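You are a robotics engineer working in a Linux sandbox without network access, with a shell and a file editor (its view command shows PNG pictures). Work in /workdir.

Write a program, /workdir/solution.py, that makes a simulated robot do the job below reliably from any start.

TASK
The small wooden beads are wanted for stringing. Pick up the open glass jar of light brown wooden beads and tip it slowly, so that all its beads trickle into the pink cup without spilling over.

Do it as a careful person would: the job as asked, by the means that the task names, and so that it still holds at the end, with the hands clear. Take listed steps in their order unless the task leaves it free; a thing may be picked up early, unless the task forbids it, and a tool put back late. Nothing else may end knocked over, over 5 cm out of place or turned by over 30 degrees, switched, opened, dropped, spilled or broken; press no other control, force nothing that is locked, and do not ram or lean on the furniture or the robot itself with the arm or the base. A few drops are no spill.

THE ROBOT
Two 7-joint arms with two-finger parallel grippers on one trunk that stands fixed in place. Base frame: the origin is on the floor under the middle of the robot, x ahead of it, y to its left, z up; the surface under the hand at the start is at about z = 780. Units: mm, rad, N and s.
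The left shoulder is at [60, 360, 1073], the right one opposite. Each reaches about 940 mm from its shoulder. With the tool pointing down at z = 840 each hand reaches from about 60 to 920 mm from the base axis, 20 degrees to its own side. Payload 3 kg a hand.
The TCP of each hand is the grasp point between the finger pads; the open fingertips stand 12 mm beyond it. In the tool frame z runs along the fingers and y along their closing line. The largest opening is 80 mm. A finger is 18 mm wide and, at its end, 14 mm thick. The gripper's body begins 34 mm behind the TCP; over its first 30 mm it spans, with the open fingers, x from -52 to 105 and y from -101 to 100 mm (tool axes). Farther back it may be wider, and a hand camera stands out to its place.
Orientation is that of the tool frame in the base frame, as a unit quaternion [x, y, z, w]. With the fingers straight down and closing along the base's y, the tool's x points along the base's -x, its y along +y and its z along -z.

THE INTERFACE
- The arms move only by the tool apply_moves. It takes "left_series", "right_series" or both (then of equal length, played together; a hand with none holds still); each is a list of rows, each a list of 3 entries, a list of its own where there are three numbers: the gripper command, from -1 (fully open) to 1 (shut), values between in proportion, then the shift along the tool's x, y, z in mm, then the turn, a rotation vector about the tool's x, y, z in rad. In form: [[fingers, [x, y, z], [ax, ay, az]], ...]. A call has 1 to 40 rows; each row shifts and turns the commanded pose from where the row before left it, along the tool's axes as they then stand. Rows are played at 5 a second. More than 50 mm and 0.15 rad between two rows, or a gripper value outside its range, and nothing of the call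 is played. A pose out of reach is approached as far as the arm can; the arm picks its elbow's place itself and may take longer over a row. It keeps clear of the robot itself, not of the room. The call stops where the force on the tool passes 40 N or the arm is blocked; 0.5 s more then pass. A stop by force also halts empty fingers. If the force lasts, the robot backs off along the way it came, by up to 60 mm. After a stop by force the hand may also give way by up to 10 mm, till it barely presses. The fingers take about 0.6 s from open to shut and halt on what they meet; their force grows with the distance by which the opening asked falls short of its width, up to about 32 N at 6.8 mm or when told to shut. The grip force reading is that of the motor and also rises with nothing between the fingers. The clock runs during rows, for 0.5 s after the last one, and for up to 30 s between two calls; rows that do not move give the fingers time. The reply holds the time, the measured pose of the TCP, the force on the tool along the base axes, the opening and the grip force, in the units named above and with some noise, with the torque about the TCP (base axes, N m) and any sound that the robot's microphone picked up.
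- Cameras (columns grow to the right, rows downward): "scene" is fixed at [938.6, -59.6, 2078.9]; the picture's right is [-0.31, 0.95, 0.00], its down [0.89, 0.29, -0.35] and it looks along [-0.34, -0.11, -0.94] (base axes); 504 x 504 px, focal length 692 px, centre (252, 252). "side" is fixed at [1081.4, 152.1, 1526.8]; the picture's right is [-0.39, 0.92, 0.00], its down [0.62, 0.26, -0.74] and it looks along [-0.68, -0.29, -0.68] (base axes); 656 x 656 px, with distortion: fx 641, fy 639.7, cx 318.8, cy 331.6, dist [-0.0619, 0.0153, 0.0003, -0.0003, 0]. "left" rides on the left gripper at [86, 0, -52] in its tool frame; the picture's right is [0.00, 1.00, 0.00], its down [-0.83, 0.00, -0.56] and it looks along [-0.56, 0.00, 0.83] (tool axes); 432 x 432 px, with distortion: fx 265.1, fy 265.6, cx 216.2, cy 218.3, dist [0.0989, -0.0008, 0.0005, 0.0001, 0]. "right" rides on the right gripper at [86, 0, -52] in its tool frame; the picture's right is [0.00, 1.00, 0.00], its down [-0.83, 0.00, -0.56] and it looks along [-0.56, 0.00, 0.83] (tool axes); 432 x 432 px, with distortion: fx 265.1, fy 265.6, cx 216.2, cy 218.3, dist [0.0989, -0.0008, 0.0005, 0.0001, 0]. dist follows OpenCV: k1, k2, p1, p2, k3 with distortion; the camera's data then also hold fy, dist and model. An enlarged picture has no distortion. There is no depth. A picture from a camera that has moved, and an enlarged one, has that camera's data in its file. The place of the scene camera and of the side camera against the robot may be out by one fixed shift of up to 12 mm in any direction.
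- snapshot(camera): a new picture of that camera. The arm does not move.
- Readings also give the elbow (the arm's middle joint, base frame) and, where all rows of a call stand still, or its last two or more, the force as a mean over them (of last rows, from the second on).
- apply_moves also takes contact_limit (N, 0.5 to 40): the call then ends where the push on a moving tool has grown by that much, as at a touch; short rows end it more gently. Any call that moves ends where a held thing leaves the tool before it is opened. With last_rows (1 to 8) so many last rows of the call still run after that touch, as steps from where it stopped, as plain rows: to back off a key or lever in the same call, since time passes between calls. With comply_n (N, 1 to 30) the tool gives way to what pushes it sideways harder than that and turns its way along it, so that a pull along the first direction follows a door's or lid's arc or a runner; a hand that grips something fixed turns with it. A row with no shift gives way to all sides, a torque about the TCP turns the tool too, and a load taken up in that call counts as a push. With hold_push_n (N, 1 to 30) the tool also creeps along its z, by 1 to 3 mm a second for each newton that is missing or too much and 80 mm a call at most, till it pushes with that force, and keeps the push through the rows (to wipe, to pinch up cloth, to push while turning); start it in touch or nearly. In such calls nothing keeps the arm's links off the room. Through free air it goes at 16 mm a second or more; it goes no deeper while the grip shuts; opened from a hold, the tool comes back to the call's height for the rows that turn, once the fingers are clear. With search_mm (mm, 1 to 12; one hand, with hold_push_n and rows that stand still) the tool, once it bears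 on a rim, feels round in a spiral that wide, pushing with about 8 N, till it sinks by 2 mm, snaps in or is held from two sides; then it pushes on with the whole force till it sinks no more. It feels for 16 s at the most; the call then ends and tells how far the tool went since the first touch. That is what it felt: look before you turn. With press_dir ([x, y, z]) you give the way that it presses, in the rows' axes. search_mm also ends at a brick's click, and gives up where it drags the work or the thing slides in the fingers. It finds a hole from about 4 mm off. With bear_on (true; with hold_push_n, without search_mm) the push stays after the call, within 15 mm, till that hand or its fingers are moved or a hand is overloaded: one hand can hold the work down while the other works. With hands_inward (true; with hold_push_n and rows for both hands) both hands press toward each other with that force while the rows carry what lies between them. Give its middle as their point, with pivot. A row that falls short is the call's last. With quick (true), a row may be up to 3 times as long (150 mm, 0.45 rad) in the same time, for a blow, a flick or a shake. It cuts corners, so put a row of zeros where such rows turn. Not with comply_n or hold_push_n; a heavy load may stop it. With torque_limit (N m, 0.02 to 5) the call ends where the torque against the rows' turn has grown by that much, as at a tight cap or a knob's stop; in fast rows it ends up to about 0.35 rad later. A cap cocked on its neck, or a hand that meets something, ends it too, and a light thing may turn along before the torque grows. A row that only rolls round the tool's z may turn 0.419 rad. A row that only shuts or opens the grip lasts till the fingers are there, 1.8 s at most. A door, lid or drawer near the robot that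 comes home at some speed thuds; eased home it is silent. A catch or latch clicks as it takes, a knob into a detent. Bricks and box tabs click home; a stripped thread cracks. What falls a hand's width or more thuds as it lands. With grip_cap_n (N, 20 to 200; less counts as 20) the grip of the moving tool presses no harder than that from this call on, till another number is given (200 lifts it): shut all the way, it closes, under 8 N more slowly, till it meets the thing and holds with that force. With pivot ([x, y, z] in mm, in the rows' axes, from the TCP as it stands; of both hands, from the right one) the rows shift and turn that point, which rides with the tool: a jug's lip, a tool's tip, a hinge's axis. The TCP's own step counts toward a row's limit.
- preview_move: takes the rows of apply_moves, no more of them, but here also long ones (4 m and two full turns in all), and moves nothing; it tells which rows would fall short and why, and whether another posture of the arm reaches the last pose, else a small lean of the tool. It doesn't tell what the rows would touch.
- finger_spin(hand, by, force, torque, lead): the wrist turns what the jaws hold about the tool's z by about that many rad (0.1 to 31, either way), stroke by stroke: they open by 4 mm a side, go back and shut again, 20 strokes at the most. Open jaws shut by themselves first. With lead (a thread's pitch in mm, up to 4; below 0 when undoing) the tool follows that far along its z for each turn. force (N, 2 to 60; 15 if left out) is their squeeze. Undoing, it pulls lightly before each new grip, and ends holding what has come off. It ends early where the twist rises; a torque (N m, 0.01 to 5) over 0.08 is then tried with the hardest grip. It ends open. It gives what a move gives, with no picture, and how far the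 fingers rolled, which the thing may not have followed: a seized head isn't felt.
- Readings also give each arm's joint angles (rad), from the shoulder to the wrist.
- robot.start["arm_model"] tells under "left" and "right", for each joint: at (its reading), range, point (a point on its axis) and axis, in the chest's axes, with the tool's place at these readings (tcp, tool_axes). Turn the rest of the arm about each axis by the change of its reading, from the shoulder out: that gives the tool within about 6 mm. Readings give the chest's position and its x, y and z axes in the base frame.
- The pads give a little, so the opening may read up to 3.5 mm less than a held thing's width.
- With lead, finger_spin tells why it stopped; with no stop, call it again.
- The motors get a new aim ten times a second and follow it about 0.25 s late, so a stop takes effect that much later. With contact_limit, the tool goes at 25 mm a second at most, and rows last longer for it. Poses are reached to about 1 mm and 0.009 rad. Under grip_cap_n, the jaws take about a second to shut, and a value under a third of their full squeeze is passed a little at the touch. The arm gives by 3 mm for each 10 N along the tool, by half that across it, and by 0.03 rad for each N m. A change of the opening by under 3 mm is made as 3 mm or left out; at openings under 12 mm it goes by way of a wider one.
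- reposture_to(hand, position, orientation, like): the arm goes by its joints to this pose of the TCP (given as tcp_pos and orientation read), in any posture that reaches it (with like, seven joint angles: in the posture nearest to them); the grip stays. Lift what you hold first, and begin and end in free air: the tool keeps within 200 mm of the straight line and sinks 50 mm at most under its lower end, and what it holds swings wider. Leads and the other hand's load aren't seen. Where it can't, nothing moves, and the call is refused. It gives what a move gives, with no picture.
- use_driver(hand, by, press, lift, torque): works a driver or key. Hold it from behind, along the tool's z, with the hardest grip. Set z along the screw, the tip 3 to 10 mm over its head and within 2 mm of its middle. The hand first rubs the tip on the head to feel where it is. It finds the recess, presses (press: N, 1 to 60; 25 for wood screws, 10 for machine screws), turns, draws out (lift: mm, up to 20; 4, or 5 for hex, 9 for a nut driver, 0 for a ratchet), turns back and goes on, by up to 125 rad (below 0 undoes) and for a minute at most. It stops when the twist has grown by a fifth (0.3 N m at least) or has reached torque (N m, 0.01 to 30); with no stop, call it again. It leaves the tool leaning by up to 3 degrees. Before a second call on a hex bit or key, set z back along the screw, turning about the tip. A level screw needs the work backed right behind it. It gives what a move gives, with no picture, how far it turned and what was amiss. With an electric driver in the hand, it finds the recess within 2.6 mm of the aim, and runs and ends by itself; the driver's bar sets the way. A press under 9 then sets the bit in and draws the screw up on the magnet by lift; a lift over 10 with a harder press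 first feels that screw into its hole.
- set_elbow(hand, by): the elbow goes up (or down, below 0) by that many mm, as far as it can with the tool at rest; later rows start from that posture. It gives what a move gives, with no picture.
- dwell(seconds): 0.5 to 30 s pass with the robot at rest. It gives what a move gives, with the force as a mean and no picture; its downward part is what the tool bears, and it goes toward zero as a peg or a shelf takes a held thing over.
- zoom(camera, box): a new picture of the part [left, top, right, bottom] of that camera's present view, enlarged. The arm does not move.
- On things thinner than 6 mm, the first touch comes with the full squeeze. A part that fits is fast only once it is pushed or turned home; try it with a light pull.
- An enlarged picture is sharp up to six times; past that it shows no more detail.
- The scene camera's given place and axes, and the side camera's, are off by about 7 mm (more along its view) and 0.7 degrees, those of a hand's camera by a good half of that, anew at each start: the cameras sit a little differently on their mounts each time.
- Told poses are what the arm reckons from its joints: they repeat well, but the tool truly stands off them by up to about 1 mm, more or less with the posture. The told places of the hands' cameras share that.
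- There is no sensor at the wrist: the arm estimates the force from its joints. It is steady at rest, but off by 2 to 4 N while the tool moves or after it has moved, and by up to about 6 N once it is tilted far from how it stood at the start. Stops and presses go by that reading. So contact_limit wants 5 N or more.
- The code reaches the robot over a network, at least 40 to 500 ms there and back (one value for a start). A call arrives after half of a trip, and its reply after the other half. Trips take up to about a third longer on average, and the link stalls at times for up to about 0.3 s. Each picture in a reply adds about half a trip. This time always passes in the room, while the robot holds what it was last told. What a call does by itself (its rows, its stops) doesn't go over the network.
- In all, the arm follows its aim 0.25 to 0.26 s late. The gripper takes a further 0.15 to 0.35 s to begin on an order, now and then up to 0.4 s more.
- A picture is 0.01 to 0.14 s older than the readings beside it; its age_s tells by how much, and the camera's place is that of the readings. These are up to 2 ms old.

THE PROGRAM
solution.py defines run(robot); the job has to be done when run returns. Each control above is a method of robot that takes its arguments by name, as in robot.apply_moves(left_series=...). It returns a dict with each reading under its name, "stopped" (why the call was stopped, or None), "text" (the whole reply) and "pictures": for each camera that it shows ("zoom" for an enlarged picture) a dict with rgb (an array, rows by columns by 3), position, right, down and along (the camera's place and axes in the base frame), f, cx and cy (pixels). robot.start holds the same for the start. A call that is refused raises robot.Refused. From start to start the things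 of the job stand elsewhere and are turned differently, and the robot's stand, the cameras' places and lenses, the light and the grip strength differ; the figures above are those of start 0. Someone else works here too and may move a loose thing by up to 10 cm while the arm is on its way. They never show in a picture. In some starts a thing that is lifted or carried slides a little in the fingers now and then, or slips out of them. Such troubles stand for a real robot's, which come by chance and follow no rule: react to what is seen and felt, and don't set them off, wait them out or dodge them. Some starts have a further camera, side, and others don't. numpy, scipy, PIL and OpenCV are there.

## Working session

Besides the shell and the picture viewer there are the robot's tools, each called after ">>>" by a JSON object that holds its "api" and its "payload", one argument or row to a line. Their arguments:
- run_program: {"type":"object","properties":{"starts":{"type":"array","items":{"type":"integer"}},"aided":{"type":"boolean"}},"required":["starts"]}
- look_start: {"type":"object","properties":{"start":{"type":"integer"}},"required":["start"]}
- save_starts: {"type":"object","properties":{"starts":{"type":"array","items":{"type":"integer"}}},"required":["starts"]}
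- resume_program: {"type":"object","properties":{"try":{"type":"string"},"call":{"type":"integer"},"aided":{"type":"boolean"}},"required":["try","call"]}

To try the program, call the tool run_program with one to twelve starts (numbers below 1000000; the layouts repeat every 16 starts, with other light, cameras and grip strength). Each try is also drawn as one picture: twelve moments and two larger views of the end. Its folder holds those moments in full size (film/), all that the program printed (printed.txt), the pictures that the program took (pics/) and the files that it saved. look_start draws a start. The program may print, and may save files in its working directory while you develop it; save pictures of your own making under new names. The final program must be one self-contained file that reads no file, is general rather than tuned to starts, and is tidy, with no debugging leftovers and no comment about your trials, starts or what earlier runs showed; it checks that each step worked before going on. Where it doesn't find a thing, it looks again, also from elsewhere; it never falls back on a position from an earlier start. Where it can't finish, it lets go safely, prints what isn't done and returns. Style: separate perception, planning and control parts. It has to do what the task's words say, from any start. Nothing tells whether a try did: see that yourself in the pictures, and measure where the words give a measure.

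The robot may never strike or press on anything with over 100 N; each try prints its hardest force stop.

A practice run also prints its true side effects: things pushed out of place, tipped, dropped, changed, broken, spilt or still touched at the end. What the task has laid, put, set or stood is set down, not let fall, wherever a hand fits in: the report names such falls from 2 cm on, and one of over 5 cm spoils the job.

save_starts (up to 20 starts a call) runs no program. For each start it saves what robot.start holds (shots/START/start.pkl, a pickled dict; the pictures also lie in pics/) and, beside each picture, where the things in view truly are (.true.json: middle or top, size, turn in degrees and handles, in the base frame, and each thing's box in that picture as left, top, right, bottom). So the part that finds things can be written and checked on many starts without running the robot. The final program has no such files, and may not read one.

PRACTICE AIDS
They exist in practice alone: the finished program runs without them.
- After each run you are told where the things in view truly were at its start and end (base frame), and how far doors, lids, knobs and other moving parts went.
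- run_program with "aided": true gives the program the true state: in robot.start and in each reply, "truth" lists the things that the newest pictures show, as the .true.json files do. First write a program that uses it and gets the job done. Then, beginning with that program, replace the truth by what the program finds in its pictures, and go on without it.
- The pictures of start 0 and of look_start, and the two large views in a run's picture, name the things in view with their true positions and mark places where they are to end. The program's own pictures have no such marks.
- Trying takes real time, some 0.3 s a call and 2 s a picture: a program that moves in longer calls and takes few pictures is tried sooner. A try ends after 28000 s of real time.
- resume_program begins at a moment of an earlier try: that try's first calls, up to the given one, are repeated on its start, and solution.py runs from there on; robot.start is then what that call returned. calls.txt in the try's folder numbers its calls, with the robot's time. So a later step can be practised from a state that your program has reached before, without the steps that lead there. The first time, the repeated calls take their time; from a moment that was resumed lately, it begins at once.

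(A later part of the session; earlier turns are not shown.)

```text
truly, at the start (base frame, mm): jar of wooden beads middle [662.0, 71.0, 829.0], turned -54.0 degrees; weighing cup middle [519.0, -146.0, 818.0], turned 48.0 degrees; lid middle [658.0, -212.0, 874.0], turned -135.0 degrees; jar of turquoise glass beads middle [658.0, -212.0, 829.0], turned -135.0 degrees; water jug middle [718.0, -364.0, 852.0], turned -45.0 degrees; lid middle [707.0, -127.0, 787.0], turned -135.0 degrees
truly, at the end (base frame, mm): jar of wooden beads middle [663.0, 71.0, 829.0], turned -54.0 degrees; weighing cup middle [519.0, -146.0, 818.0], turned 48.0 degrees
truly, parts that move: start key of the ultrasonic cleaner slides from 0 (shut) to 2 (open) mm: -0 at the start, -0 to -0 on the way, -0 at the end; bead scale tare button slides from 0 (shut) to 2 (open) mm: -0 at the start, -0 to -0 on the way, -0 at the end; lid of the ultrasonic cleaner turns from 0 (shut) to 102 (open) degrees: -0 at the start, -0 to -0 on the way, -0 at the end
ves t=88.0 stop=None L=[524.4, -142.5, 916.0] F=[4.2, 1.3, 0.0] w=71.3 g=43.0 q=[1.0, 0.506, -0.262, 2.098, 2.646, 0.963, -2.204] 
   [50] measure_hold: score 0.53 slide [-2.9  0.2 -0.7] pivot -1.6 tilt 140.8 true tilt 140 err(tool) [-2.9  0.4 -1.2] (1.1s)
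   [51] find_cup: [ 518.2 -146.8] share 0.75 err [-0.8 -0.8] (0.1s)
#52 apply_moves t=92.9 stop=None L=[516.8, -140.9, 917.7] F=[2.1, -1.4, -0.9] w=71.3 g=42.4 q=[0.993, 0.518, -0.279, 2.129, 2.581, 1.107, -2.339] 
#53 dwell t=94.9 stop=None L=[516.7, -140.9, 917.5] F=[2.1, -1.4, -0.9] w=71.3 g=42.6 q=[0.991, 0.518, -0.279, 2.129, 2.581, 1.107, -2.339] 
   [54] measure_hold: score 0.49 slide [-2.9  0.2 -0.7] pivot -1.6 tilt 150.0 true tilt 149 err(tool) [-2.1  0.9 -0.9] (0.8s)
   [54] beads_left: 0 (0.0s)
#55 apply_moves t=101.7 stop=None L=[568.8, -123.9, 919.9] F=[1.0, 0.6, 0.7] w=71.3 g=42.4 q=[0.698, 0.52, 0.105, 1.85, 2.009, 0.265, -0.553] 
#56 apply_moves t=107.4 stop=None L=[598.0, -69.9, 928.3] F=[0.8, 0.3, -1.7] w=71.3 g=42.7 q=[0.328, 0.545, 0.19, 1.957, 1.909, 0.951, 0.583] 
   [57] measure_hold: score 0.47 slide [ 0.3  0.6 -0.7] pivot -0.9 tilt 1.2 true tilt 2 err(tool) [ 0.5  0.7 -1.6] (1.1s)
   [58] find_cup: [ 518.7 -146. ] share 0.96 err [-0.3  0. ] (0.1s)
   merit 4.76 (31, 22, np.float64(0.42))
   plan place: [661.7  71.4 780. ] (0.1s)
#59 apply_moves t=112.2 stop=None L=[659.1, 75.9, 881.2] F=[3.1, -0.4, 0.8] w=71.3 g=43.0 q=[0.222, 0.529, 0.119, 2.094, 2.416, 0.867, 0.298] 
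   [60] measure_hold: score 0.43 slide [ 0.3  0.6 -0.7] pivot -0.9 tilt 0.2 true tilt 1 err(tool) [ 0.3  0.6 -1. ] (1.0s)
#61 apply_moves t=114.7 stop=None L=[657.7, 76.0, 851.7] F=[1.0, 0.9, 0.3] w=71.3 g=42.5 q=[0.222, 0.595, 0.115, 2.077, 2.445, 0.904, 0.251] 
   [62] measure_hold: score 0.42 slide [ 0.3  0.6 -0.7] pivot -0.9 tilt 0.2 true tilt 1 err(tool) [ 0.8  0.8 -1.4] (1.0s)
#63 apply_moves t=118.5 stop=stopped in row 9 (left hand): the force on the tool changed  L=[659.4, 75.7, 842.1] F=[2.4, 0.9, 2.4] w=71.3 g=42.2 q=[0.216, 0.625, 0.115, 2.063, 2.433, 0.923, 0.25] 
#64 apply_moves t=120.3 stop=None L=[659.4, 75.7, 842.1] F=[2.5, 1.0, 2.7] w=79.9 g=0.1 q=[0.216, 0.625, 0.115, 2.063, 2.433, 0.923, 0.251] 
#65 apply_moves t=123.6 stop=None L=[554.6, 203.4, 1071.7] F=[1.6, 1.8, 0.1] w=79.9 g=0.2 q=[0.079, -0.234, 0.063, 2.59, 2.04, 0.846, 0.721] 
   [66] find_standing_jar: reach 140.0 [663.2  71.4] score 0.72 err [0.2 0.4] (0.3s)
Done: the beads are in the pink cup and the empty jar stands on the table.
END

start 10: the program ran to its end; ended at 138 s after 67 calls; force stops 0; side effects: none; picture: runs/008_start10/film.png
truly, at the start (base frame, mm): jar of wooden beads middle [639.0, 13.0, 829.0], turned -81.0 degrees; weighing cup middle [429.0, -290.0, 818.0], turned -44.0 degrees; lid middle [622.0, -318.0, 874.0], turned -135.0 degrees; water jug middle [682.0, -470.0, 852.0], turned -45.0 degrees; jar of turquoise glass beads middle [622.0, -318.0, 829.0], turned -135.0 degrees
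truly, at the end (base frame, mm): jar of wooden beads middle [638.0, 14.0, 829.0], turned -81.0 degrees; weighing cup middle [429.0, -290.0, 818.0], turned -44.0 degrees; lid middle [622.0, -318.0, 874.0], turned -135.0 degrees
truly, parts that move: bead scale tare button slides from 0 (shut) to 2 (open) mm: -0 at the start, -0 to -0 on the way, -0 at the end; start key of the ultrasonic cleaner slides from 0 (shut) to 2 (open) mm: -0 at the start, -0 to -0 on the way, -0 at the end; lid of the ultrasonic cleaner turns from 0 (shut) to 102 (open) degrees: -0 at the start, -0 to -0 on the way, -0 at the end
ilt 128 err(tool) [-1.7 -0.2  0. ] (1.0s)
   [48] find_cup: None (0.1s)
#49 apply_moves t=95.4 stop=None L=[432.5, -287.0, 919.4] F=[1.8, 0.5, -0.7] w=70.3 g=22.8 q=[2.145, 1.365, -1.248, 1.824, 0.035, 0.134, 1.759] 
   [50] measure_hold: score 0.45 slide [-2.   0.3 -0.2] pivot -0.4 tilt 140.0 true tilt 140 err(tool) [-1.9 -0.3  0.2] (0.9s)
   [51] find_cup: None (0.0s)
#52 apply_moves t=100.8 stop=None L=[421.8, -289.5, 918.9] F=[0.2, 0.6, -1.2] w=70.3 g=23.0 q=[2.224, 1.567, -1.344, 1.848, 0.038, 0.101, 1.827] 
#53 dwell t=103.0 stop=None L=[421.7, -289.5, 918.9] F=[0.2, 0.6, -1.1] w=70.3 g=23.0 q=[2.224, 1.566, -1.342, 1.848, 0.038, 0.101, 1.827] 
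   [54] measure_hold: score 0.52 slide [-1.9  0.3 -0.9] pivot -0.7 tilt 150.6 true tilt 150 err(tool) [-1.8  0.5  0.2] (0.9s)
   [54] beads_left: 0 (0.0s)
#55 apply_moves t=110.4 stop=None L=[475.1, -260.3, 911.3] F=[-0.2, -1.3, -3.3] w=70.3 g=22.7 q=[1.319, 0.674, -0.365, 1.709, 0.506, 0.414, 1.309] 
#56 apply_moves t=116.2 stop=None L=[505.2, -211.9, 883.4] F=[-1.4, -0.4, -0.7] w=70.3 g=23.0 q=[0.508, 0.798, 0.236, 1.658, 1.545, 1.049, 0.712] 
   [57] measure_hold: score 0.45 slide [ 0.4  0.2 -2.7] pivot -1.4 tilt 0.7 true tilt 1 err(tool) [ 1.1  0.4 -1.2] (1.2s)
   [58] find_cup: [ 427.1 -286.4] share 1.00 err [-1.9  3.6] (0.1s)
   merit 5.0 (30, 40, np.float64(0.55))
   plan place: [637.8  13.1 780. ] (0.1s)
#59 apply_moves t=123.0 stop=None L=[637.0, 16.4, 879.7] F=[-0.7, -0.6, -0.3] w=70.3 g=22.7 q=[0.225, 0.569, 0.195, 2.046, 2.283, 0.871, 0.332] 
   [60] measure_hold: score 0.45 slide [ 0.4  0.4 -0.8] pivot 0.0 tilt 1.3 true tilt 2 err(tool) [0.5 0.9 0.3] (1.0s)
#61 apply_moves t=126.0 stop=None L=[636.0, 17.2, 851.9] F=[0.4, 0.7, 3.0] w=70.3 g=23.1 q=[0.232, 0.627, 0.19, 2.023, 2.299, 0.869, 0.298] 
   [62] measure_hold: score 0.43 slide [ 0.4  0.4 -0.8] pivot 0.0 tilt 0.1 true tilt 0 err(tool) [0.5 1.  0.1] (1.6s)
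#63 apply_moves t=130.6 stop=None L=[635.7, 18.2, 841.7] F=[-2.0, 1.8, 7.9] w=70.3 g=23.0 q=[0.229, 0.651, 0.187, 2.014, 2.286, 0.887, 0.291] 
#64 apply_moves t=133.4 stop=None L=[635.7, 18.2, 841.7] F=[-0.2, 0.6, 1.4] w=80.0 g=0.1 q=[0.227, 0.651, 0.187, 2.014, 2.288, 0.887, 0.291] 
#65 apply_moves t=136.8 stop=None L=[556.6, 162.1, 1069.6] F=[0.0, -1.3, -0.6] w=80.0 g=0.1 q=[0.056, -0.162, 0.127, 2.519, 1.899, 0.918, 0.775] 
   [66] find_standing_jar: reach 140.0 [638.3  13.6] score 0.68 err [ 0.3 -0.4] (0.3s)
Done: the beads are in the pink cup and the empty jar stands on the table.
END

start 11: the program ran to its end; ended at 128 s after 66 calls; force stops 0; side effects: none; picture: runs/008_start11/film.png
truly, at the start (base frame, mm): jar of wooden beads middle [688.0, 53.0, 829.0], turned 36.0 degrees; weighing cup middle [542.0, 1.0, 818.0], turned -29.0 degrees; lid middle [622.0, -247.0, 874.0], turned -135.0 degrees; jar of turquoise glass beads middle [622.0, -247.0, 829.0], turned -135.0 degrees
truly, at the end (base frame, mm): jar of wooden beads middle [689.0, 53.0, 829.0], turned 35.0 degrees; weighing cup middle [542.0, 1.0, 818.0], turned -29.0 degrees; bead scale tare button middle [894.0, 40.0, 803.0], slid to -0.0 (shut 0.0, open 2.0); start key of the ultrasonic cleaner middle [808.0, -87.0, 831.0], slid to -0.0 (shut 0.0, open 2.0)
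truly, parts that move: bead scale tare button slides from 0 (shut) to 2 (open) mm: -0 at the start, -0 to -0 on the way, -0 at the end; start key of the ultrasonic cleaner slides from 0 (shut) to 2 (open) mm: -0 at the start, -0 to -0 on the way, -0 at the end; lid of the ultrasonic cleaner turns from 0 (shut) to 102 (open) degrees: -0 at the start, -0 to -0 on the way, -0 at the end
pply_moves t=88.4 stop=None L=[547.6, 0.8, 919.1] F=[-0.1, 0.6, -2.0] w=69.3 g=27.4 q=[0.215, 0.389, 0.213, 2.227, 1.909, 1.007, -2.168] 
   [49] measure_hold: score 0.48 slide [-1.  -0.   0.7] pivot -0.3 tilt 139.7 true tilt 140 err(tool) [ 1.4 -0.5  0.5] (0.9s)
   [50] find_cup: [542.6   2.9] share 0.67 err [0.6 1.9] (0.1s)
#51 apply_moves t=93.7 stop=None L=[540.4, 7.1, 919.3] F=[-0.5, 0.2, -1.6] w=69.3 g=28.1 q=[0.168, 0.436, 0.202, 2.234, 1.88, 1.196, -2.351] 
#52 dwell t=96.0 stop=None L=[540.2, 6.8, 919.4] F=[-0.6, 0.2, -1.6] w=69.3 g=28.1 q=[0.168, 0.436, 0.202, 2.234, 1.88, 1.196, -2.351] 
   [53] measure_hold: score 0.48 slide [-3.2  0.6  0.9] pivot -1.4 tilt 150.9 true tilt 150 err(tool) [-1.7  0.2  0.9] (1.0s)
   [53] beads_left: 0 (0.0s)
#54 apply_moves t=103.3 stop=None L=[594.3, 0.9, 911.5] F=[1.3, -1.2, -1.5] w=69.3 g=27.4 q=[0.387, 0.426, 0.119, 2.012, 1.175, 0.665, -0.339] 
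#55 apply_moves t=109.0 stop=None L=[644.9, 39.7, 884.8] F=[0.4, 1.0, -1.8] w=69.3 g=27.9 q=[0.127, 0.89, 0.103, 1.471, 1.161, 1.538, 0.764] 
   [56] measure_hold: score 0.52 slide [-0.4 -0.2  0.6] pivot -1.3 tilt 0.4 true tilt 1 err(tool) [-0.5  0.6  0.8] (1.4s)
   [57] find_cup: [543.8   1.9] share 1.00 err [1.8 0.9] (0.1s)
   merit 5.0 (31, 73, np.float64(0.84))
   plan place: [687.   52.8 780. ] (0.0s)
#58 apply_moves t=114.4 stop=None L=[684.5, 57.9, 882.9] F=[0.7, -1.0, -2.4] w=69.3 g=28.4 q=[0.124, 0.653, 0.168, 1.895, 1.899, 0.963, 0.539] 
   [59] measure_hold: score 0.43 slide [-0.4 -0.2  0.6] pivot -1.3 tilt 0.1 true tilt 1 err(tool) [-0.7  1.2 -0.1] (1.4s)
#60 apply_moves t=117.7 stop=None L=[684.4, 58.9, 852.3] F=[-0.1, -0.5, -1.0] w=69.3 g=28.2 q=[0.12, 0.723, 0.166, 1.864, 1.911, 0.976, 0.496] 
   [61] measure_hold: score 0.48 slide [-0.6  0.3  0.5] pivot -1.1 tilt 0.1 true tilt 1 err(tool) [-0.4  0.8  0. ] (0.8s)
#62 apply_moves t=121.8 stop=stopped in row 9 (left hand): the force on the tool changed  L=[685.4, 58.3, 842.2] F=[-0.3, -0.5, -0.2] w=69.3 g=28.1 q=[0.12, 0.75, 0.164, 1.845, 1.899, 0.983, 0.494] 
#63 apply_moves t=123.7 stop=None L=[685.5, 59.1, 842.4] F=[0.3, -0.3, -0.8] w=80.0 g=0.1 q=[0.12, 0.749, 0.164, 1.847, 1.899, 0.983, 0.492] 
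#64 apply_moves t=127.1 stop=None L=[632.0, 215.7, 1070.2] F=[0.0, -0.8, -1.8] w=80.0 g=0.1 q=[-0.087, 0.099, 0.065, 2.225, 1.588, 1.182, 0.853] 
   [65] find_standing_jar: reach 140.0 [688.4  52.8] score 0.72 err [-0.6 -0.2] (0.4s)
Done: the beads are in the pink cup and the empty jar stands on the table.
END

start 12: the program ran to its end; ended at 115 s after 67 calls; force stops 0; side effects: none; picture: runs/008_start12/film.png
truly, at the start (base frame, mm): jar of wooden beads middle [767.0, 42.0, 829.0], turned 68.0 degrees; weighing cup middle [580.0, -103.0, 818.0], turned 26.0 degrees; lid middle [658.0, -283.0, 874.0], turned -135.0 degrees; water jug middle [718.0, -435.0, 852.0], turned -45.0 degrees; jar of turquoise glass beads middle [658.0, -283.0, 829.0], turned -135.0 degrees
truly, at the end (base frame, mm): jar of wooden beads middle [768.0, 41.0, 829.0], turned 69.0 degrees; weighing cup middle [580.0, -103.0, 818.0], turned 26.0 degrees; bead scale tare button middle [929.0, 4.0, 803.0], slid to -0.0 (shut 0.0, open 2.0); start key of the ultrasonic cleaner middle [844.0, -122.0, 831.0], slid to -0.0 (shut 0.0, open 2.0)
truly, parts that move: bead scale tare button slides from 0 (shut) to 2 (open) mm: -0 at the start, -0 to -0 on the way, -0 at the end; start key of the ultrasonic cleaner slides from 0 (shut) to 2 (open) mm: -0 at the start, -0 to -0 on the way, -0 at the end; lid of the ultrasonic cleaner turns from 0 (shut) to 102 (open) degrees: -0 at the start, -0 to -0 on the way, -0 at the end
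cup: [ 582.6 -104.6] share 0.83 err [ 2.6 -1.6] (0.1s)
#49 apply_moves t=78.9 stop=None L=[586.8, -106.3, 920.4] F=[-1.5, -0.4, 1.1] w=69.7 g=43.7 q=[0.232, 0.651, 0.347, 1.827, 1.62, 0.934, -1.965] 
   [50] measure_hold: score 0.48 slide [-3.1 -0.7  0.8] pivot 1.0 tilt 138.5 true tilt 139 err(tool) [-2.3 -1.4  2.2] (1.2s)
   [51] find_cup: [ 582.9 -104.4] share 0.79 err [ 2.9 -1.4] (0.1s)
#52 apply_moves t=84.0 stop=None L=[580.3, -97.3, 916.1] F=[0.7, -0.3, 2.0] w=69.7 g=44.0 q=[0.162, 0.726, 0.361, 1.801, 1.59, 1.14, -2.154] 
#53 dwell t=86.1 stop=None L=[580.3, -97.3, 916.2] F=[0.4, -0.3, 1.9] w=69.7 g=44.4 q=[0.164, 0.726, 0.361, 1.803, 1.59, 1.14, -2.154] 
   [54] measure_hold: score 0.29 slide [-3.1 -0.7  0.8] pivot 1.0 tilt 150.0 true tilt 151 err(tool) [-2.5 -1.   2.1] (0.8s)
   [54] beads_left: 0 (0.0s)
#55 apply_moves t=92.8 stop=None L=[632.7, -102.2, 911.6] F=[-1.0, -0.5, 0.1] w=69.7 g=43.9 q=[0.557, 0.627, 0.08, 1.709, 1.105, 0.576, -0.122] 
#56 apply_moves t=98.5 stop=None L=[673.3, -48.2, 884.9] F=[-0.4, 0.5, 1.7] w=69.7 g=44.2 q=[0.264, 0.927, 0.11, 1.396, 1.326, 1.3, 0.853] 
   [57] measure_hold: score 0.44 slide [-0.1  0.4 -0.5] pivot -0.5 tilt 1.1 true tilt 1 err(tool) [0.8 0.5 0.1] (1.0s)
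   [58] find_cup: [ 583.7 -103.4] share 1.00 err [ 3.7 -0.4] (0.1s)
   merit 5.0 (32, 60, np.float64(0.8))
   plan place: [767.3  41.5 780. ] (0.0s)
#59 apply_moves t=102.9 stop=None L=[765.2, 47.1, 881.6] F=[0.1, -1.5, 2.1] w=69.7 g=43.4 q=[0.182, 0.81, 0.14, 1.606, 1.936, 0.831, 0.649] 
   [60] measure_hold: score 0.39 slide [-0.1  0.4 -0.5] pivot -0.5 tilt 0.3 true tilt 0 err(tool) [-0.5  0.7 -0.2] (1.0s)
#61 apply_moves t=105.5 stop=None L=[765.2, 46.2, 851.6] F=[0.3, -0.7, 3.9] w=69.7 g=44.1 q=[0.178, 0.874, 0.145, 1.574, 1.965, 0.843, 0.6] 
   [62] measure_hold: score 0.38 slide [-0.1  0.4 -0.5] pivot -0.5 tilt 0.1 true tilt 1 err(tool) [-0.5  0.6 -0.2] (1.0s)
#63 apply_moves t=109.0 stop=None L=[765.5, 45.8, 842.1] F=[-0.4, -1.3, 10.3] w=69.7 g=43.0 q=[0.176, 0.897, 0.145, 1.562, 1.967, 0.845, 0.59] 
#64 apply_moves t=111.1 stop=None L=[765.6, 45.8, 842.1] F=[0.1, -0.9, 5.8] w=79.8 g=0.1 q=[0.176, 0.895, 0.147, 1.562, 1.967, 0.845, 0.59] 
#65 apply_moves t=114.5 stop=None L=[693.4, 193.8, 1069.3] F=[-0.6, -1.2, 4.0] w=79.8 g=0.1 q=[-0.033, 0.215, 0.096, 2.072, 1.703, 1.007, 0.88] 
   [66] find_standing_jar: reach 140.0 [768.6  40.8] score 0.76 err [ 0.6 -0.2] (0.3s)
Done: the beads are in the pink cup and the empty jar stands on the table.
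END

start 13: the program ran to its end; ended at 185 s after 97 calls; force stops 0; side effects: none; picture: runs/008_start13/film.png
truly, at the start (base frame, mm): jar of wooden beads middle [739.0, 101.0, 829.0], turned -36.0 degrees; weighing cup middle [631.0, -174.0, 818.0], turned -1.0 degrees; lid middle [728.0, -283.0, 874.0], turned -135.0 degrees; jar of turquoise glass beads middle [728.0, -283.0, 829.0], turned -135.0 degrees; water jug middle [788.0, -435.0, 852.0], turned -45.0 degrees
truly, at the end (base frame, mm): jar of wooden beads middle [740.0, 100.0, 829.0], turned -45.0 degrees; weighing cup middle [631.0, -174.0, 818.0], turned -1.0 degrees
truly, parts that move: bead scale tare button slides from 0 (shut) to 2 (open) mm: -0 at the start, -0 to -0 on the way, -0 at the end; start key of the ultrasonic cleaner slides from 0 (shut) to 2 (open) mm: -0 at the start, -0 to -0 on the way, -0 at the end; lid of the ultrasonic cleaner turns from 0 (shut) to 102 (open) degrees: -0 at the start, -0 to -0 on the way, -0 at the end
_jar: reach 140.0 [717.1  12.6] score 0.91 err [1.1 0.6] (0.3s)
   [78] find_cup: [ 631.9 -172.6] share 1.00 err [0.9 1.4] (0.1s)
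#79 apply_moves t=155.2 stop=None L=[681.0, 70.6, 841.5] F=[1.6, 2.8, 1.8] w=80.1 g=0.0 q=[0.026, 0.705, 0.302, 1.937, 2.185, 0.815, 0.305] 
   [80] find_standing_jar: reach 140.0 [717.5  12.3] score 0.91 err [1.5 0.3] (0.2s)
   [81] find_cup: [ 632.  -172.6] share 0.96 err [1.  1.4] (0.1s)
#82 apply_moves t=159.8 stop=None L=[714.5, 16.9, 842.1] F=[0.9, 0.5, 0.2] w=80.1 g=0.0 q=[0.112, 0.813, 0.316, 1.731, 2.196, 0.712, 0.349] 
   [83] find_standing_jar: reach 140.0 [716.9  12.4] score 0.60 err [0.9 0.4] (0.3s)
#84 apply_moves t=162.5 stop=None L=[714.5, 16.8, 842.4] F=[1.3, 0.7, 0.8] w=71.5 g=31.8 q=[0.112, 0.812, 0.316, 1.731, 2.197, 0.712, 0.347] 
   [85] measure_hold: score 0.41 slide [ 0.6  0.  -2. ] pivot -1.0 tilt 1.2 true tilt 0 err(tool) [ 1.  -0.4 -1.7] (1.2s)
#86 apply_moves t=166.0 stop=None L=[714.6, 17.1, 882.2] F=[2.4, 0.8, -0.9] w=71.5 g=32.1 q=[0.103, 0.726, 0.332, 1.77, 2.18, 0.681, 0.4] 
   [87] measure_hold: score 0.40 slide [ 0.6  0.  -2. ] pivot -1.0 tilt 1.1 true tilt 0 err(tool) [ 0.7 -0.6 -1.9] (1.0s)
   [88] find_cup: [ 631.9 -172.7] share 1.00 err [0.9 1.3] (0.1s)
   merit 5.0 (30, 80, np.float64(0.51))
   plan place: [739.1 101.6 780. ] (0.0s)
#89 apply_moves t=170.4 stop=None L=[736.4, 104.3, 881.1] F=[2.4, 2.3, -0.7] w=71.5 g=32.2 q=[0.009, 0.679, 0.291, 1.85, 2.323, 0.726, 0.316] 
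   [90] measure_hold: score 0.44 slide [-0.7 -0.1 -0.9] pivot -0.8 tilt 0.2 true tilt 1 err(tool) [ 0.5 -0.3 -0.8] (1.1s)
#91 apply_moves t=173.6 stop=None L=[736.3, 105.0, 852.4] F=[1.8, 0.4, 0.9] w=71.5 g=31.9 q=[0.014, 0.742, 0.281, 1.827, 2.334, 0.754, 0.279] 
   [92] measure_hold: score 0.44 slide [-0.7 -0.1 -0.9] pivot -0.8 tilt 0.2 true tilt 1 err(tool) [-0.1 -0.1 -0.5] (1.8s)
#93 apply_moves t=178.7 stop=stopped in row 9 (left hand): the force on the tool changed  L=[735.7, 104.8, 842.6] F=[3.1, 2.0, 3.3] w=71.5 g=31.1 q=[0.016, 0.763, 0.278, 1.82, 2.351, 0.761, 0.258] 
#94 apply_moves t=180.5 stop=None L=[735.7, 104.8, 842.6] F=[3.1, 2.0, 3.5] w=80.1 g=0.0 q=[0.016, 0.763, 0.278, 1.82, 2.351, 0.761, 0.258] 
#95 apply_moves t=183.9 stop=None L=[623.0, 225.1, 1071.9] F=[3.2, 3.0, 0.5] w=80.1 g=0.1 q=[-0.178, -0.066, 0.276, 2.403, 2.056, 0.813, 0.73] 
   [96] find_standing_jar: reach 140.0 [738.6 101.2] score 0.74 err [-1.4  1.2] (0.4s)
Done: the beads are in the pink cup and the empty jar stands on the table.
END

start 14: the program ran to its end; ended at 129 s after 67 calls; force stops 0; side effects: none; picture: runs/008_start14/film.png
truly, at the start (base frame, mm): jar of wooden beads middle [642.0, 105.0, 829.0], turned 57.0 degrees; weighing cup middle [577.0, -112.0, 818.0], turned 87.0 degrees; lid middle [658.0, -212.0, 874.0], turned -135.0 degrees; jar of turquoise glass beads middle [658.0, -212.0, 829.0], turned -135.0 degrees; water jug middle [718.0, -364.0, 852.0], turned -45.0 degrees; lid middle [707.0, -127.0, 787.0], turned -135.0 degrees
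truly, at the end (base frame, mm): jar of wooden beads middle [642.0, 104.0, 829.0], turned 56.0 degrees; weighing cup middle [577.0, -112.0, 818.0], turned 87.0 degrees
truly, parts that move: bead scale tare button slides from 0 (shut) to 2 (open) mm: -0 at the start, -0 to -0 on the way, -0 at the end; start key of the ultrasonic cleaner slides from 0 (shut) to 2 (open) mm: -0 at the start, -0 to -0 on the way, -0 at the end; lid of the ultrasonic cleaner turns from 0 (shut) to 102 (open) degrees: -0 at the start, -0 to -0 on the way, -0 at the end
 stop=None L=[583.8, -108.7, 917.3] F=[-1.7, 1.3, -0.8] w=70.5 g=33.9 q=[0.466, 0.599, 0.099, 1.915, 2.009, 1.016, -2.032] 
   [50] measure_hold: score 0.48 slide [-2.2  0.3 -0.3] pivot -0.7 tilt 139.8 true tilt 140 err(tool) [-2.7  1.1 -0.8] (1.2s)
   [51] find_cup: [ 574.1 -111.2] share 0.79 err [-2.9  0.8] (0.1s)
#52 apply_moves t=96.3 stop=None L=[576.4, -104.7, 917.9] F=[-1.1, 0.6, -1.7] w=70.5 g=34.0 q=[0.449, 0.642, 0.068, 1.902, 1.944, 1.211, -2.183] 
#53 dwell t=98.6 stop=None L=[576.7, -104.3, 917.7] F=[-1.9, 0.6, -1.3] w=70.5 g=33.5 q=[0.447, 0.642, 0.07, 1.902, 1.946, 1.211, -2.183] 
   [54] measure_hold: score 0.43 slide [-2.2  0.3 -0.3] pivot -0.7 tilt 150.1 true tilt 150 err(tool) [-1.6  0.9 -1.3] (0.9s)
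   [54] beads_left: 0 (0.0s)
#55 apply_moves t=105.8 stop=None L=[629.2, -91.3, 919.8] F=[-0.4, -0.2, -1.9] w=70.5 g=34.3 q=[0.534, 0.574, 0.159, 1.791, 1.721, 0.354, -0.417] 
#56 apply_moves t=111.6 stop=None L=[648.0, -27.0, 928.8] F=[-0.1, -0.2, -0.1] w=70.5 g=34.0 q=[0.215, 0.576, 0.232, 1.895, 1.859, 0.894, 0.627] 
   [57] measure_hold: score 0.45 slide [ 0.3  0.9 -0.8] pivot -0.1 tilt 0.5 true tilt 1 err(tool) [ 0.1  0.7 -0.7] (0.8s)
   [58] find_cup: [ 574.8 -110.6] share 1.00 err [-2.2  1.4] (0.1s)
   merit 5.0 (31, 25, np.float64(0.89))
   plan place: [641.4 105.2 780. ] (0.0s)
#59 apply_moves t=116.5 stop=None L=[641.8, 110.5, 881.3] F=[-1.2, -0.4, -2.2] w=70.5 g=34.3 q=[0.052, 0.606, 0.098, 1.977, 1.6, 1.183, 0.576] 
   [60] measure_hold: score 0.41 slide [ 0.3  0.9 -0.8] pivot -0.1 tilt 0.2 true tilt 1 err(tool) [ 0.5  0.5 -1.3] (1.0s)
#61 apply_moves t=119.3 stop=None L=[642.3, 111.4, 852.1] F=[-2.2, 0.3, 0.8] w=70.5 g=33.6 q=[0.052, 0.672, 0.099, 1.948, 1.606, 1.176, 0.536] 
   [62] measure_hold: score 0.49 slide [0.2 1.  0.2] pivot -0.2 tilt 0.4 true tilt 0 err(tool) [-0.1  0.9 -1.2] (0.9s)
#63 apply_moves t=123.1 stop=stopped in row 9 (left hand): the force on the tool changed  L=[641.7, 110.1, 842.2] F=[-0.2, 0.6, 2.3] w=70.5 g=33.9 q=[0.051, 0.7, 0.101, 1.932, 1.6, 1.185, 0.531] 
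#64 apply_moves t=125.1 stop=None L=[641.7, 110.1, 842.2] F=[-0.2, 0.5, 2.4] w=80.0 g=0.1 q=[0.051, 0.7, 0.101, 1.932, 1.6, 1.185, 0.531] 
#65 apply_moves t=128.4 stop=None L=[626.2, 273.4, 1072.1] F=[-0.4, 0.2, -1.0] w=80.0 g=0.0 q=[-0.155, 0.204, -0.035, 2.068, 1.316, 1.484, 0.871] 
   [66] find_standing_jar: reach 140.0 [642.3 101.1] score 0.70 err [ 0.3 -2.9] (0.3s)
Done: the beads are in the pink cup and the empty jar stands on the table.
END

start 15: the program ran to its end; ended at 142 s after 67 calls; force stops 0; side effects: none; picture: runs/008_start15/film.png
truly, at the start (base frame, mm): jar of wooden beads middle [663.0, -1.0, 829.0], turned -26.0 degrees; weighing cup middle [532.0, -109.0, 818.0], turned 56.0 degrees; lid middle [658.0, -283.0, 874.0], turned -135.0 degrees; jar of turquoise glass beads middle [658.0, -283.0, 829.0], turned -135.0 degrees; water jug middle [718.0, -435.0, 852.0], turned -45.0 degrees; lid middle [707.0, -198.0, 787.0], turned -135.0 degrees
truly, at the end (base frame, mm): jar of wooden beads middle [662.0, -4.0, 829.0], turned -18.0 degrees; weighing cup middle [532.0, -109.0, 818.0], turned 56.0 degrees; bead scale tare button middle [929.0, 4.0, 803.0], slid to -0.0 (shut 0.0, open 2.0); start key of the ultrasonic cleaner middle [844.0, -122.0, 831.0], slid to -0.0 (shut 0.0, open 2.0)
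truly, parts that move: bead scale tare button slides from 0 (shut) to 2 (open) mm: -0 at the start, -0 to -0 on the way, -0 at the end; start key of the ultrasonic cleaner slides from 0 (shut) to 2 (open) mm: -0 at the start, -0 to -0 on the way, -0 at the end; lid of the ultrasonic cleaner turns from 0 (shut) to 102 (open) degrees: -0 at the start, -0 to -0 on the way, -0 at the end
9 apply_moves t=100.1 stop=None L=[538.3, -110.2, 918.7] F=[1.5, -3.2, 1.3] w=71.2 g=23.4 q=[0.171, 0.583, 0.454, 2.009, 1.88, 0.908, -2.183] 
   [50] measure_hold: score 0.47 slide [-0.8  0.9  0. ] pivot 5.1 tilt 139.1 true tilt 136 err(tool) [-2.7  1.4 -1.6] (1.0s)
   [51] find_cup: [ 529.4 -113. ] share 0.75 err [-2.6 -4. ] (0.1s)
#52 apply_moves t=105.8 stop=None L=[531.6, -102.0, 918.9] F=[1.2, -0.6, 0.0] w=71.2 g=23.8 q=[0.12, 0.632, 0.45, 2.019, 1.854, 1.096, -2.365] 
#53 dwell t=108.2 stop=None L=[531.5, -102.2, 919.0] F=[1.2, -0.5, 0.0] w=71.2 g=23.5 q=[0.122, 0.63, 0.45, 2.019, 1.854, 1.096, -2.365] 
   [54] measure_hold: score 0.35 slide [-0.8  0.9  0. ] pivot 5.1 tilt 150.0 true tilt 147 err(tool) [-2.1  1.2 -1.3] (0.9s)
   [54] beads_left: 0 (0.0s)
#55 apply_moves t=115.7 stop=None L=[587.4, -116.7, 920.7] F=[1.0, -0.9, -0.5] w=70.6 g=22.9 q=[0.492, 0.553, 0.215, 1.82, 1.077, 0.525, -0.225] 
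#56 apply_moves t=121.5 stop=None L=[640.9, -85.9, 927.6] F=[-0.5, -0.2, -1.9] w=70.6 g=22.4 q=[0.293, 0.981, 0.166, 1.169, 1.038, 1.497, 0.993] 
   [57] measure_hold: score 0.46 slide [2.  0.  0.4] pivot 6.4 tilt 1.4 true tilt 4 err(tool) [ 0.9  0.1 -1.7] (1.0s)
   [58] find_cup: [ 530.2 -113.1] share 1.00 err [-1.8 -4.1] (0.1s)
   merit 4.95 (36, 24, np.float64(0.7))
   plan place: [662.2  -2.7 780. ] (0.1s)
#59 apply_moves t=127.2 stop=None L=[661.8, 4.9, 880.3] F=[0.4, -0.9, 1.4] w=70.6 g=22.8 q=[0.211, 0.688, 0.155, 1.787, 1.566, 0.965, 0.737] 
   [60] measure_hold: score 0.44 slide [1.8 0.7 1.7] pivot 6.4 tilt 0.4 true tilt 2 err(tool) [ 0.1  0.5 -0.7] (1.1s)
#61 apply_moves t=130.4 stop=None L=[662.1, 5.2, 850.5] F=[1.6, -0.8, 2.5] w=70.6 g=22.6 q=[0.209, 0.752, 0.159, 1.759, 1.578, 0.96, 0.686] 
   [62] measure_hold: score 0.46 slide [2.7 0.8 0.4] pivot 6.5 tilt 0.1 true tilt 2 err(tool) [ 0.2  1.1 -2.1] (0.9s)
#63 apply_moves t=134.9 stop=stopped in row 10 (left hand): the force on the tool changed L=[662.6, 3.9, 841.1] F=[0.1, -1.8, 2.1] w=70.6 g=22.7 q=[0.209, 0.775, 0.161, 1.745, 1.581, 0.956, 0.674] 
#64 apply_moves t=137.0 stop=None L=[662.4, 4.9, 841.1] F=[0.7, -1.7, 2.1] w=80.0 g=0.0 q=[0.208, 0.775, 0.161, 1.747, 1.581, 0.958, 0.672] 
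#65 apply_moves t=140.5 stop=None L=[654.4, 164.4, 1071.0] F=[0.1, -1.9, 0.6] w=80.0 g=0.0 q=[0.002, 0.244, 0.054, 1.977, 1.314, 1.253, 0.979] 
   [66] find_standing_jar: reach 140.0 [663.5  -4.2] score 0.71 err [ 1.5 -0.2] (0.3s)
Done: the beads are in the pink cup and the empty jar stands on the table.
END

start 16: the program ran to its end; ended at 76 s after 73 calls; force stops 0; side effects: none; picture: runs/008_start16/film.png
truly, at the start (base frame, mm): jar of wooden beads middle [818.0, -88.0, 829.0], turned -148.0 degrees; weighing cup middle [541.0, -251.0, 818.0], turned -90.0 degrees; lid middle [693.0, -318.0, 874.0], turned -135.0 degrees
truly, at the end (base frame, mm): jar of wooden beads middle [818.0, -88.0, 829.0], turned -148.0 degrees; weighing cup middle [541.0, -251.0, 818.0], turned -90.0 degrees; start key of the ultrasonic cleaner middle [879.0, -158.0, 831.0], slid to -0.0 (shut 0.0, open 2.0)
truly, parts that move: start key of the ultrasonic cleaner slides from 0 (shut) to 2 (open) mm: -0 at the start, -0 to -0 on the way, -0 at the end; bead scale tare button slides from 0 (shut) to 2 (open) mm: -0 at the start, -0 to -0 on the way, -0 at the end; lid of the ultrasonic cleaner turns from 0 (shut) to 102 (open) degrees: -0 at the start, -0 to -0 on the way, -0 at the end
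top=None L=[686.8, 70.3, 1072.2] F=[2.2, 3.8, 2.4] w=80.0 g=0.0 q=[0.19, 0.223, 0.202, 2.018, 2.164, 0.572, 0.707] 
   [53] measure_camera_shift: [ 0.  -1.4 -0.8] score 0.83 (0.7s)
   [53] find_standing_jar: reach 140.0 [817.2 -88.9] score 0.48 err [-0.8 -0.9] (0.3s)
   [54] find_cup: [ 538.1 -247.2] share 0.96 err [-2.9  3.8] (0.1s)
#55 apply_moves t=58.0 stop=None L=[711.5, 38.9, 941.6] F=[3.0, 3.9, 2.3] w=80.0 g=0.0 q=[0.227, 0.541, 0.182, 1.878, 2.347, 0.66, 0.436] 
   [56] measure_camera_shift: [-0.1 -1.1 -1.1] score 0.82 (0.7s)
   [56] find_standing_jar: reach 140.0 [817.7 -89.4] score 0.41 err [-0.3 -1.4] (0.3s)
   [57] find_cup: [ 538.3 -246.9] share 1.00 err [-2.7  4.1] (0.1s)
#58 apply_moves t=60.6 stop=None L=[741.2, 4.9, 867.2] F=[2.5, 3.0, 1.9] w=80.0 g=0.1 q=[0.298, 0.787, 0.143, 1.656, 2.395, 0.67, 0.386] 
   [59] find_standing_jar: reach 140.0 None (0.3s)
#60 apply_moves t=64.0 stop=None L=[637.0, 131.3, 1070.6] F=[3.4, 3.1, 2.4] w=80.0 g=0.0 q=[0.133, 0.038, 0.157, 2.267, 2.138, 0.689, 0.702] 
   [61] find_cup: [ 538.1 -246.9] share 0.96 err [-2.9  4.1] (0.1s)
   [62] find_standing_jar: reach 140.0 [817.  -89.2] score 0.33 err [-1.  -1.2] (0.3s)
   merit 4.89 (32, 28, np.float64(0.42))
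   plan grasp: -51.0 (0.4s)
#63 reposture_to t=66.1 stop=None L=[686.4, 70.3, 1072.3] F=[1.6, 5.1, 4.1] w=80.0 g=0.1 q=[0.192, 0.223, 0.199, 2.019, 2.171, 0.574, 0.702] 
   [64] measure_camera_shift: [-0.  -1.  -1.1] score 0.83 (0.9s)
   [64] find_standing_jar: reach 140.0 [817.6 -89.3] score 0.48 err [-0.4 -1.3] (0.3s)
   [65] find_cup: [ 538.1 -247.1] share 0.96 err [-2.9  3.9] (0.1s)
#66 apply_moves t=69.4 stop=None L=[712.8, 38.6, 942.3] F=[1.8, 3.3, 2.6] w=80.0 g=0.0 q=[0.23, 0.543, 0.178, 1.874, 2.353, 0.661, 0.435] 
   [67] measure_camera_shift: [ 0.4 -1.3 -0.9] score 0.83 (0.7s)
   [67] find_standing_jar: reach 140.0 [817.1 -89.3] score 0.42 err [-0.9 -1.3] (0.3s)
   [68] find_cup: [ 538.4 -246.8] share 1.00 err [-2.6  4.2] (0.1s)
#69 apply_moves t=72.0 stop=None L=[740.2, 4.7, 866.4] F=[1.8, 4.4, 5.0] w=80.0 g=0.1 q=[0.279, 0.791, 0.168, 1.658, 2.389, 0.663, 0.372] 
   [70] find_standing_jar: reach 140.0 None (0.3s)
#71 apply_moves t=75.4 stop=None L=[637.1, 132.4, 1071.6] F=[4.7, 1.8, 2.8] w=80.0 g=0.1 q=[0.133, 0.038, 0.154, 2.265, 2.124, 0.691, 0.712] 
   [72] find_cup: [ 537.9 -247.1] share 0.96 err [-3.1  3.9] (0.1s)
   [73] find_standing_jar: reach 140.0 [817.  -89.4] score 0.34 err [-1.  -1.4] (0.2s)
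Not done: the jar could not be taken.
END

start 17: the program ran to its end; ended at 134 s after 66 calls; force stops 0; side effects: none; picture: runs/008_start17/film.png
truly, at the start (base frame, mm): jar of wooden beads middle [782.0, 178.0, 829.0], turned 86.0 degrees; weighing cup middle [666.0, -105.0, 818.0], turned -46.0 degrees; lid middle [658.0, -283.0, 874.0], turned -135.0 degrees; jar of turquoise glass beads middle [658.0, -283.0, 829.0], turned -135.0 degrees; water jug middle [718.0, -435.0, 852.0], turned -45.0 degrees; lid middle [707.0, -198.0, 787.0], turned -135.0 degrees
truly, at the end (base frame, mm): jar of wooden beads middle [783.0, 178.0, 829.0], turned 86.0 degrees; weighing cup middle [666.0, -105.0, 818.0], turned -46.0 degrees
truly, parts that move: bead scale tare button slides from 0 (shut) to 2 (open) mm: -0 at the start, -0 to -0 on the way, -0 at the end; start key of the ultrasonic cleaner slides from 0 (shut) to 2 (open) mm: -0 at the start, -0 to -0 on the way, -0 at the end; lid of the ultrasonic cleaner turns from 0 (shut) to 102 (open) degrees: -0 at the start, -0 to -0 on the way, -0 at the end
6.1] share 0.92 err [-2.8 -1.1] (0.1s)
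#48 apply_moves t=92.3 stop=None L=[672.5, -104.8, 919.2] F=[-0.3, -1.2, 2.1] w=70.5 g=25.8 q=[0.29, 0.742, 0.309, 1.649, 1.881, 0.714, -1.993] 
   [49] measure_hold: score 0.52 slide [-0.5 -0.8 -0.8] pivot -1.5 tilt 140.0 true tilt 139 err(tool) [-1.1 -0.8 -0.5] (1.1s)
   [50] find_cup: [ 663.2 -106.3] share 0.92 err [-2.8 -1.3] (0.1s)
#51 apply_moves t=97.9 stop=None L=[665.1, -99.5, 918.4] F=[-1.2, -0.8, 1.6] w=70.5 g=26.0 q=[0.234, 0.773, 0.312, 1.662, 1.841, 0.915, -2.166] 
#52 dwell t=100.1 stop=None L=[665.2, -99.5, 918.4] F=[-1.2, -0.8, 1.5] w=70.5 g=26.0 q=[0.234, 0.773, 0.312, 1.662, 1.841, 0.915, -2.166] 
   [53] measure_hold: score 0.50 slide [-0.5 -0.8 -0.8] pivot -1.5 tilt 150.1 true tilt 149 err(tool) [-1.2 -0.5 -0.7] (1.0s)
   [53] beads_left: 0 (0.0s)
#54 apply_moves t=107.6 stop=None L=[718.1, -86.3, 909.6] F=[-2.1, -1.1, 1.6] w=70.5 g=25.4 q=[0.604, 0.777, -0.042, 1.485, 1.15, 0.508, 0.113] 
#55 apply_moves t=113.5 stop=None L=[735.7, -23.6, 882.6] F=[-0.9, -1.3, 1.3] w=70.5 g=26.3 q=[0.244, 0.925, 0.108, 1.419, 1.581, 1.091, 0.827] 
   [56] measure_hold: score 0.49 slide [ 0.5 -0.1 -0.4] pivot 0.2 tilt 1.4 true tilt 1 err(tool) [0.5 0.  0.6] (1.4s)
   [57] find_cup: [ 664.6 -105.3] share 0.96 err [-1.4 -0.3] (0.1s)
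   merit 5.0 (32, 31, np.float64(0.59))
   plan place: [782.3 178.3 780. ] (0.0s)
#58 apply_moves t=119.8 stop=None L=[778.3, 182.4, 880.5] F=[-0.4, -0.4, 1.7] w=70.5 g=25.9 q=[0.07, 0.7, 0.089, 1.784, 2.243, 0.784, 0.478] 
   [59] measure_hold: score 0.46 slide [ 0.9  0.3 -0.1] pivot 0.3 tilt 0.5 true tilt 0 err(tool) [ 0.6 -0.3  0.4] (1.2s)
#60 apply_moves t=123.0 stop=None L=[777.7, 182.4, 851.3] F=[-0.6, -0.5, 2.8] w=70.5 g=26.3 q=[0.072, 0.759, 0.087, 1.758, 2.265, 0.789, 0.442] 
   [61] measure_hold: score 0.47 slide [ 0.6 -0.2 -0.3] pivot 0.3 tilt 0.3 true tilt 0 err(tool) [0.  0.3 0.4] (1.2s)
#62 apply_moves t=127.2 stop=None L=[778.6, 181.9, 841.5] F=[-0.8, -1.8, 6.3] w=70.5 g=25.5 q=[0.068, 0.785, 0.089, 1.745, 2.278, 0.812, 0.422] 
#63 apply_moves t=129.4 stop=None L=[778.6, 181.9, 841.5] F=[0.1, -0.8, 2.8] w=80.0 g=0.0 q=[0.068, 0.785, 0.089, 1.747, 2.278, 0.812, 0.421] 
#64 apply_moves t=133.0 stop=None L=[659.4, 294.9, 1069.7] F=[-0.2, -0.1, 1.4] w=80.0 g=0.1 q=[-0.091, 0.019, 0.051, 2.309, 1.95, 0.84, 0.773] 
   [65] find_standing_jar: reach 140.0 [784.1 175.6] score 0.66 err [ 1.1 -2.4] (0.4s)
Done: the beads are in the pink cup and the empty jar stands on the table.
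END
```

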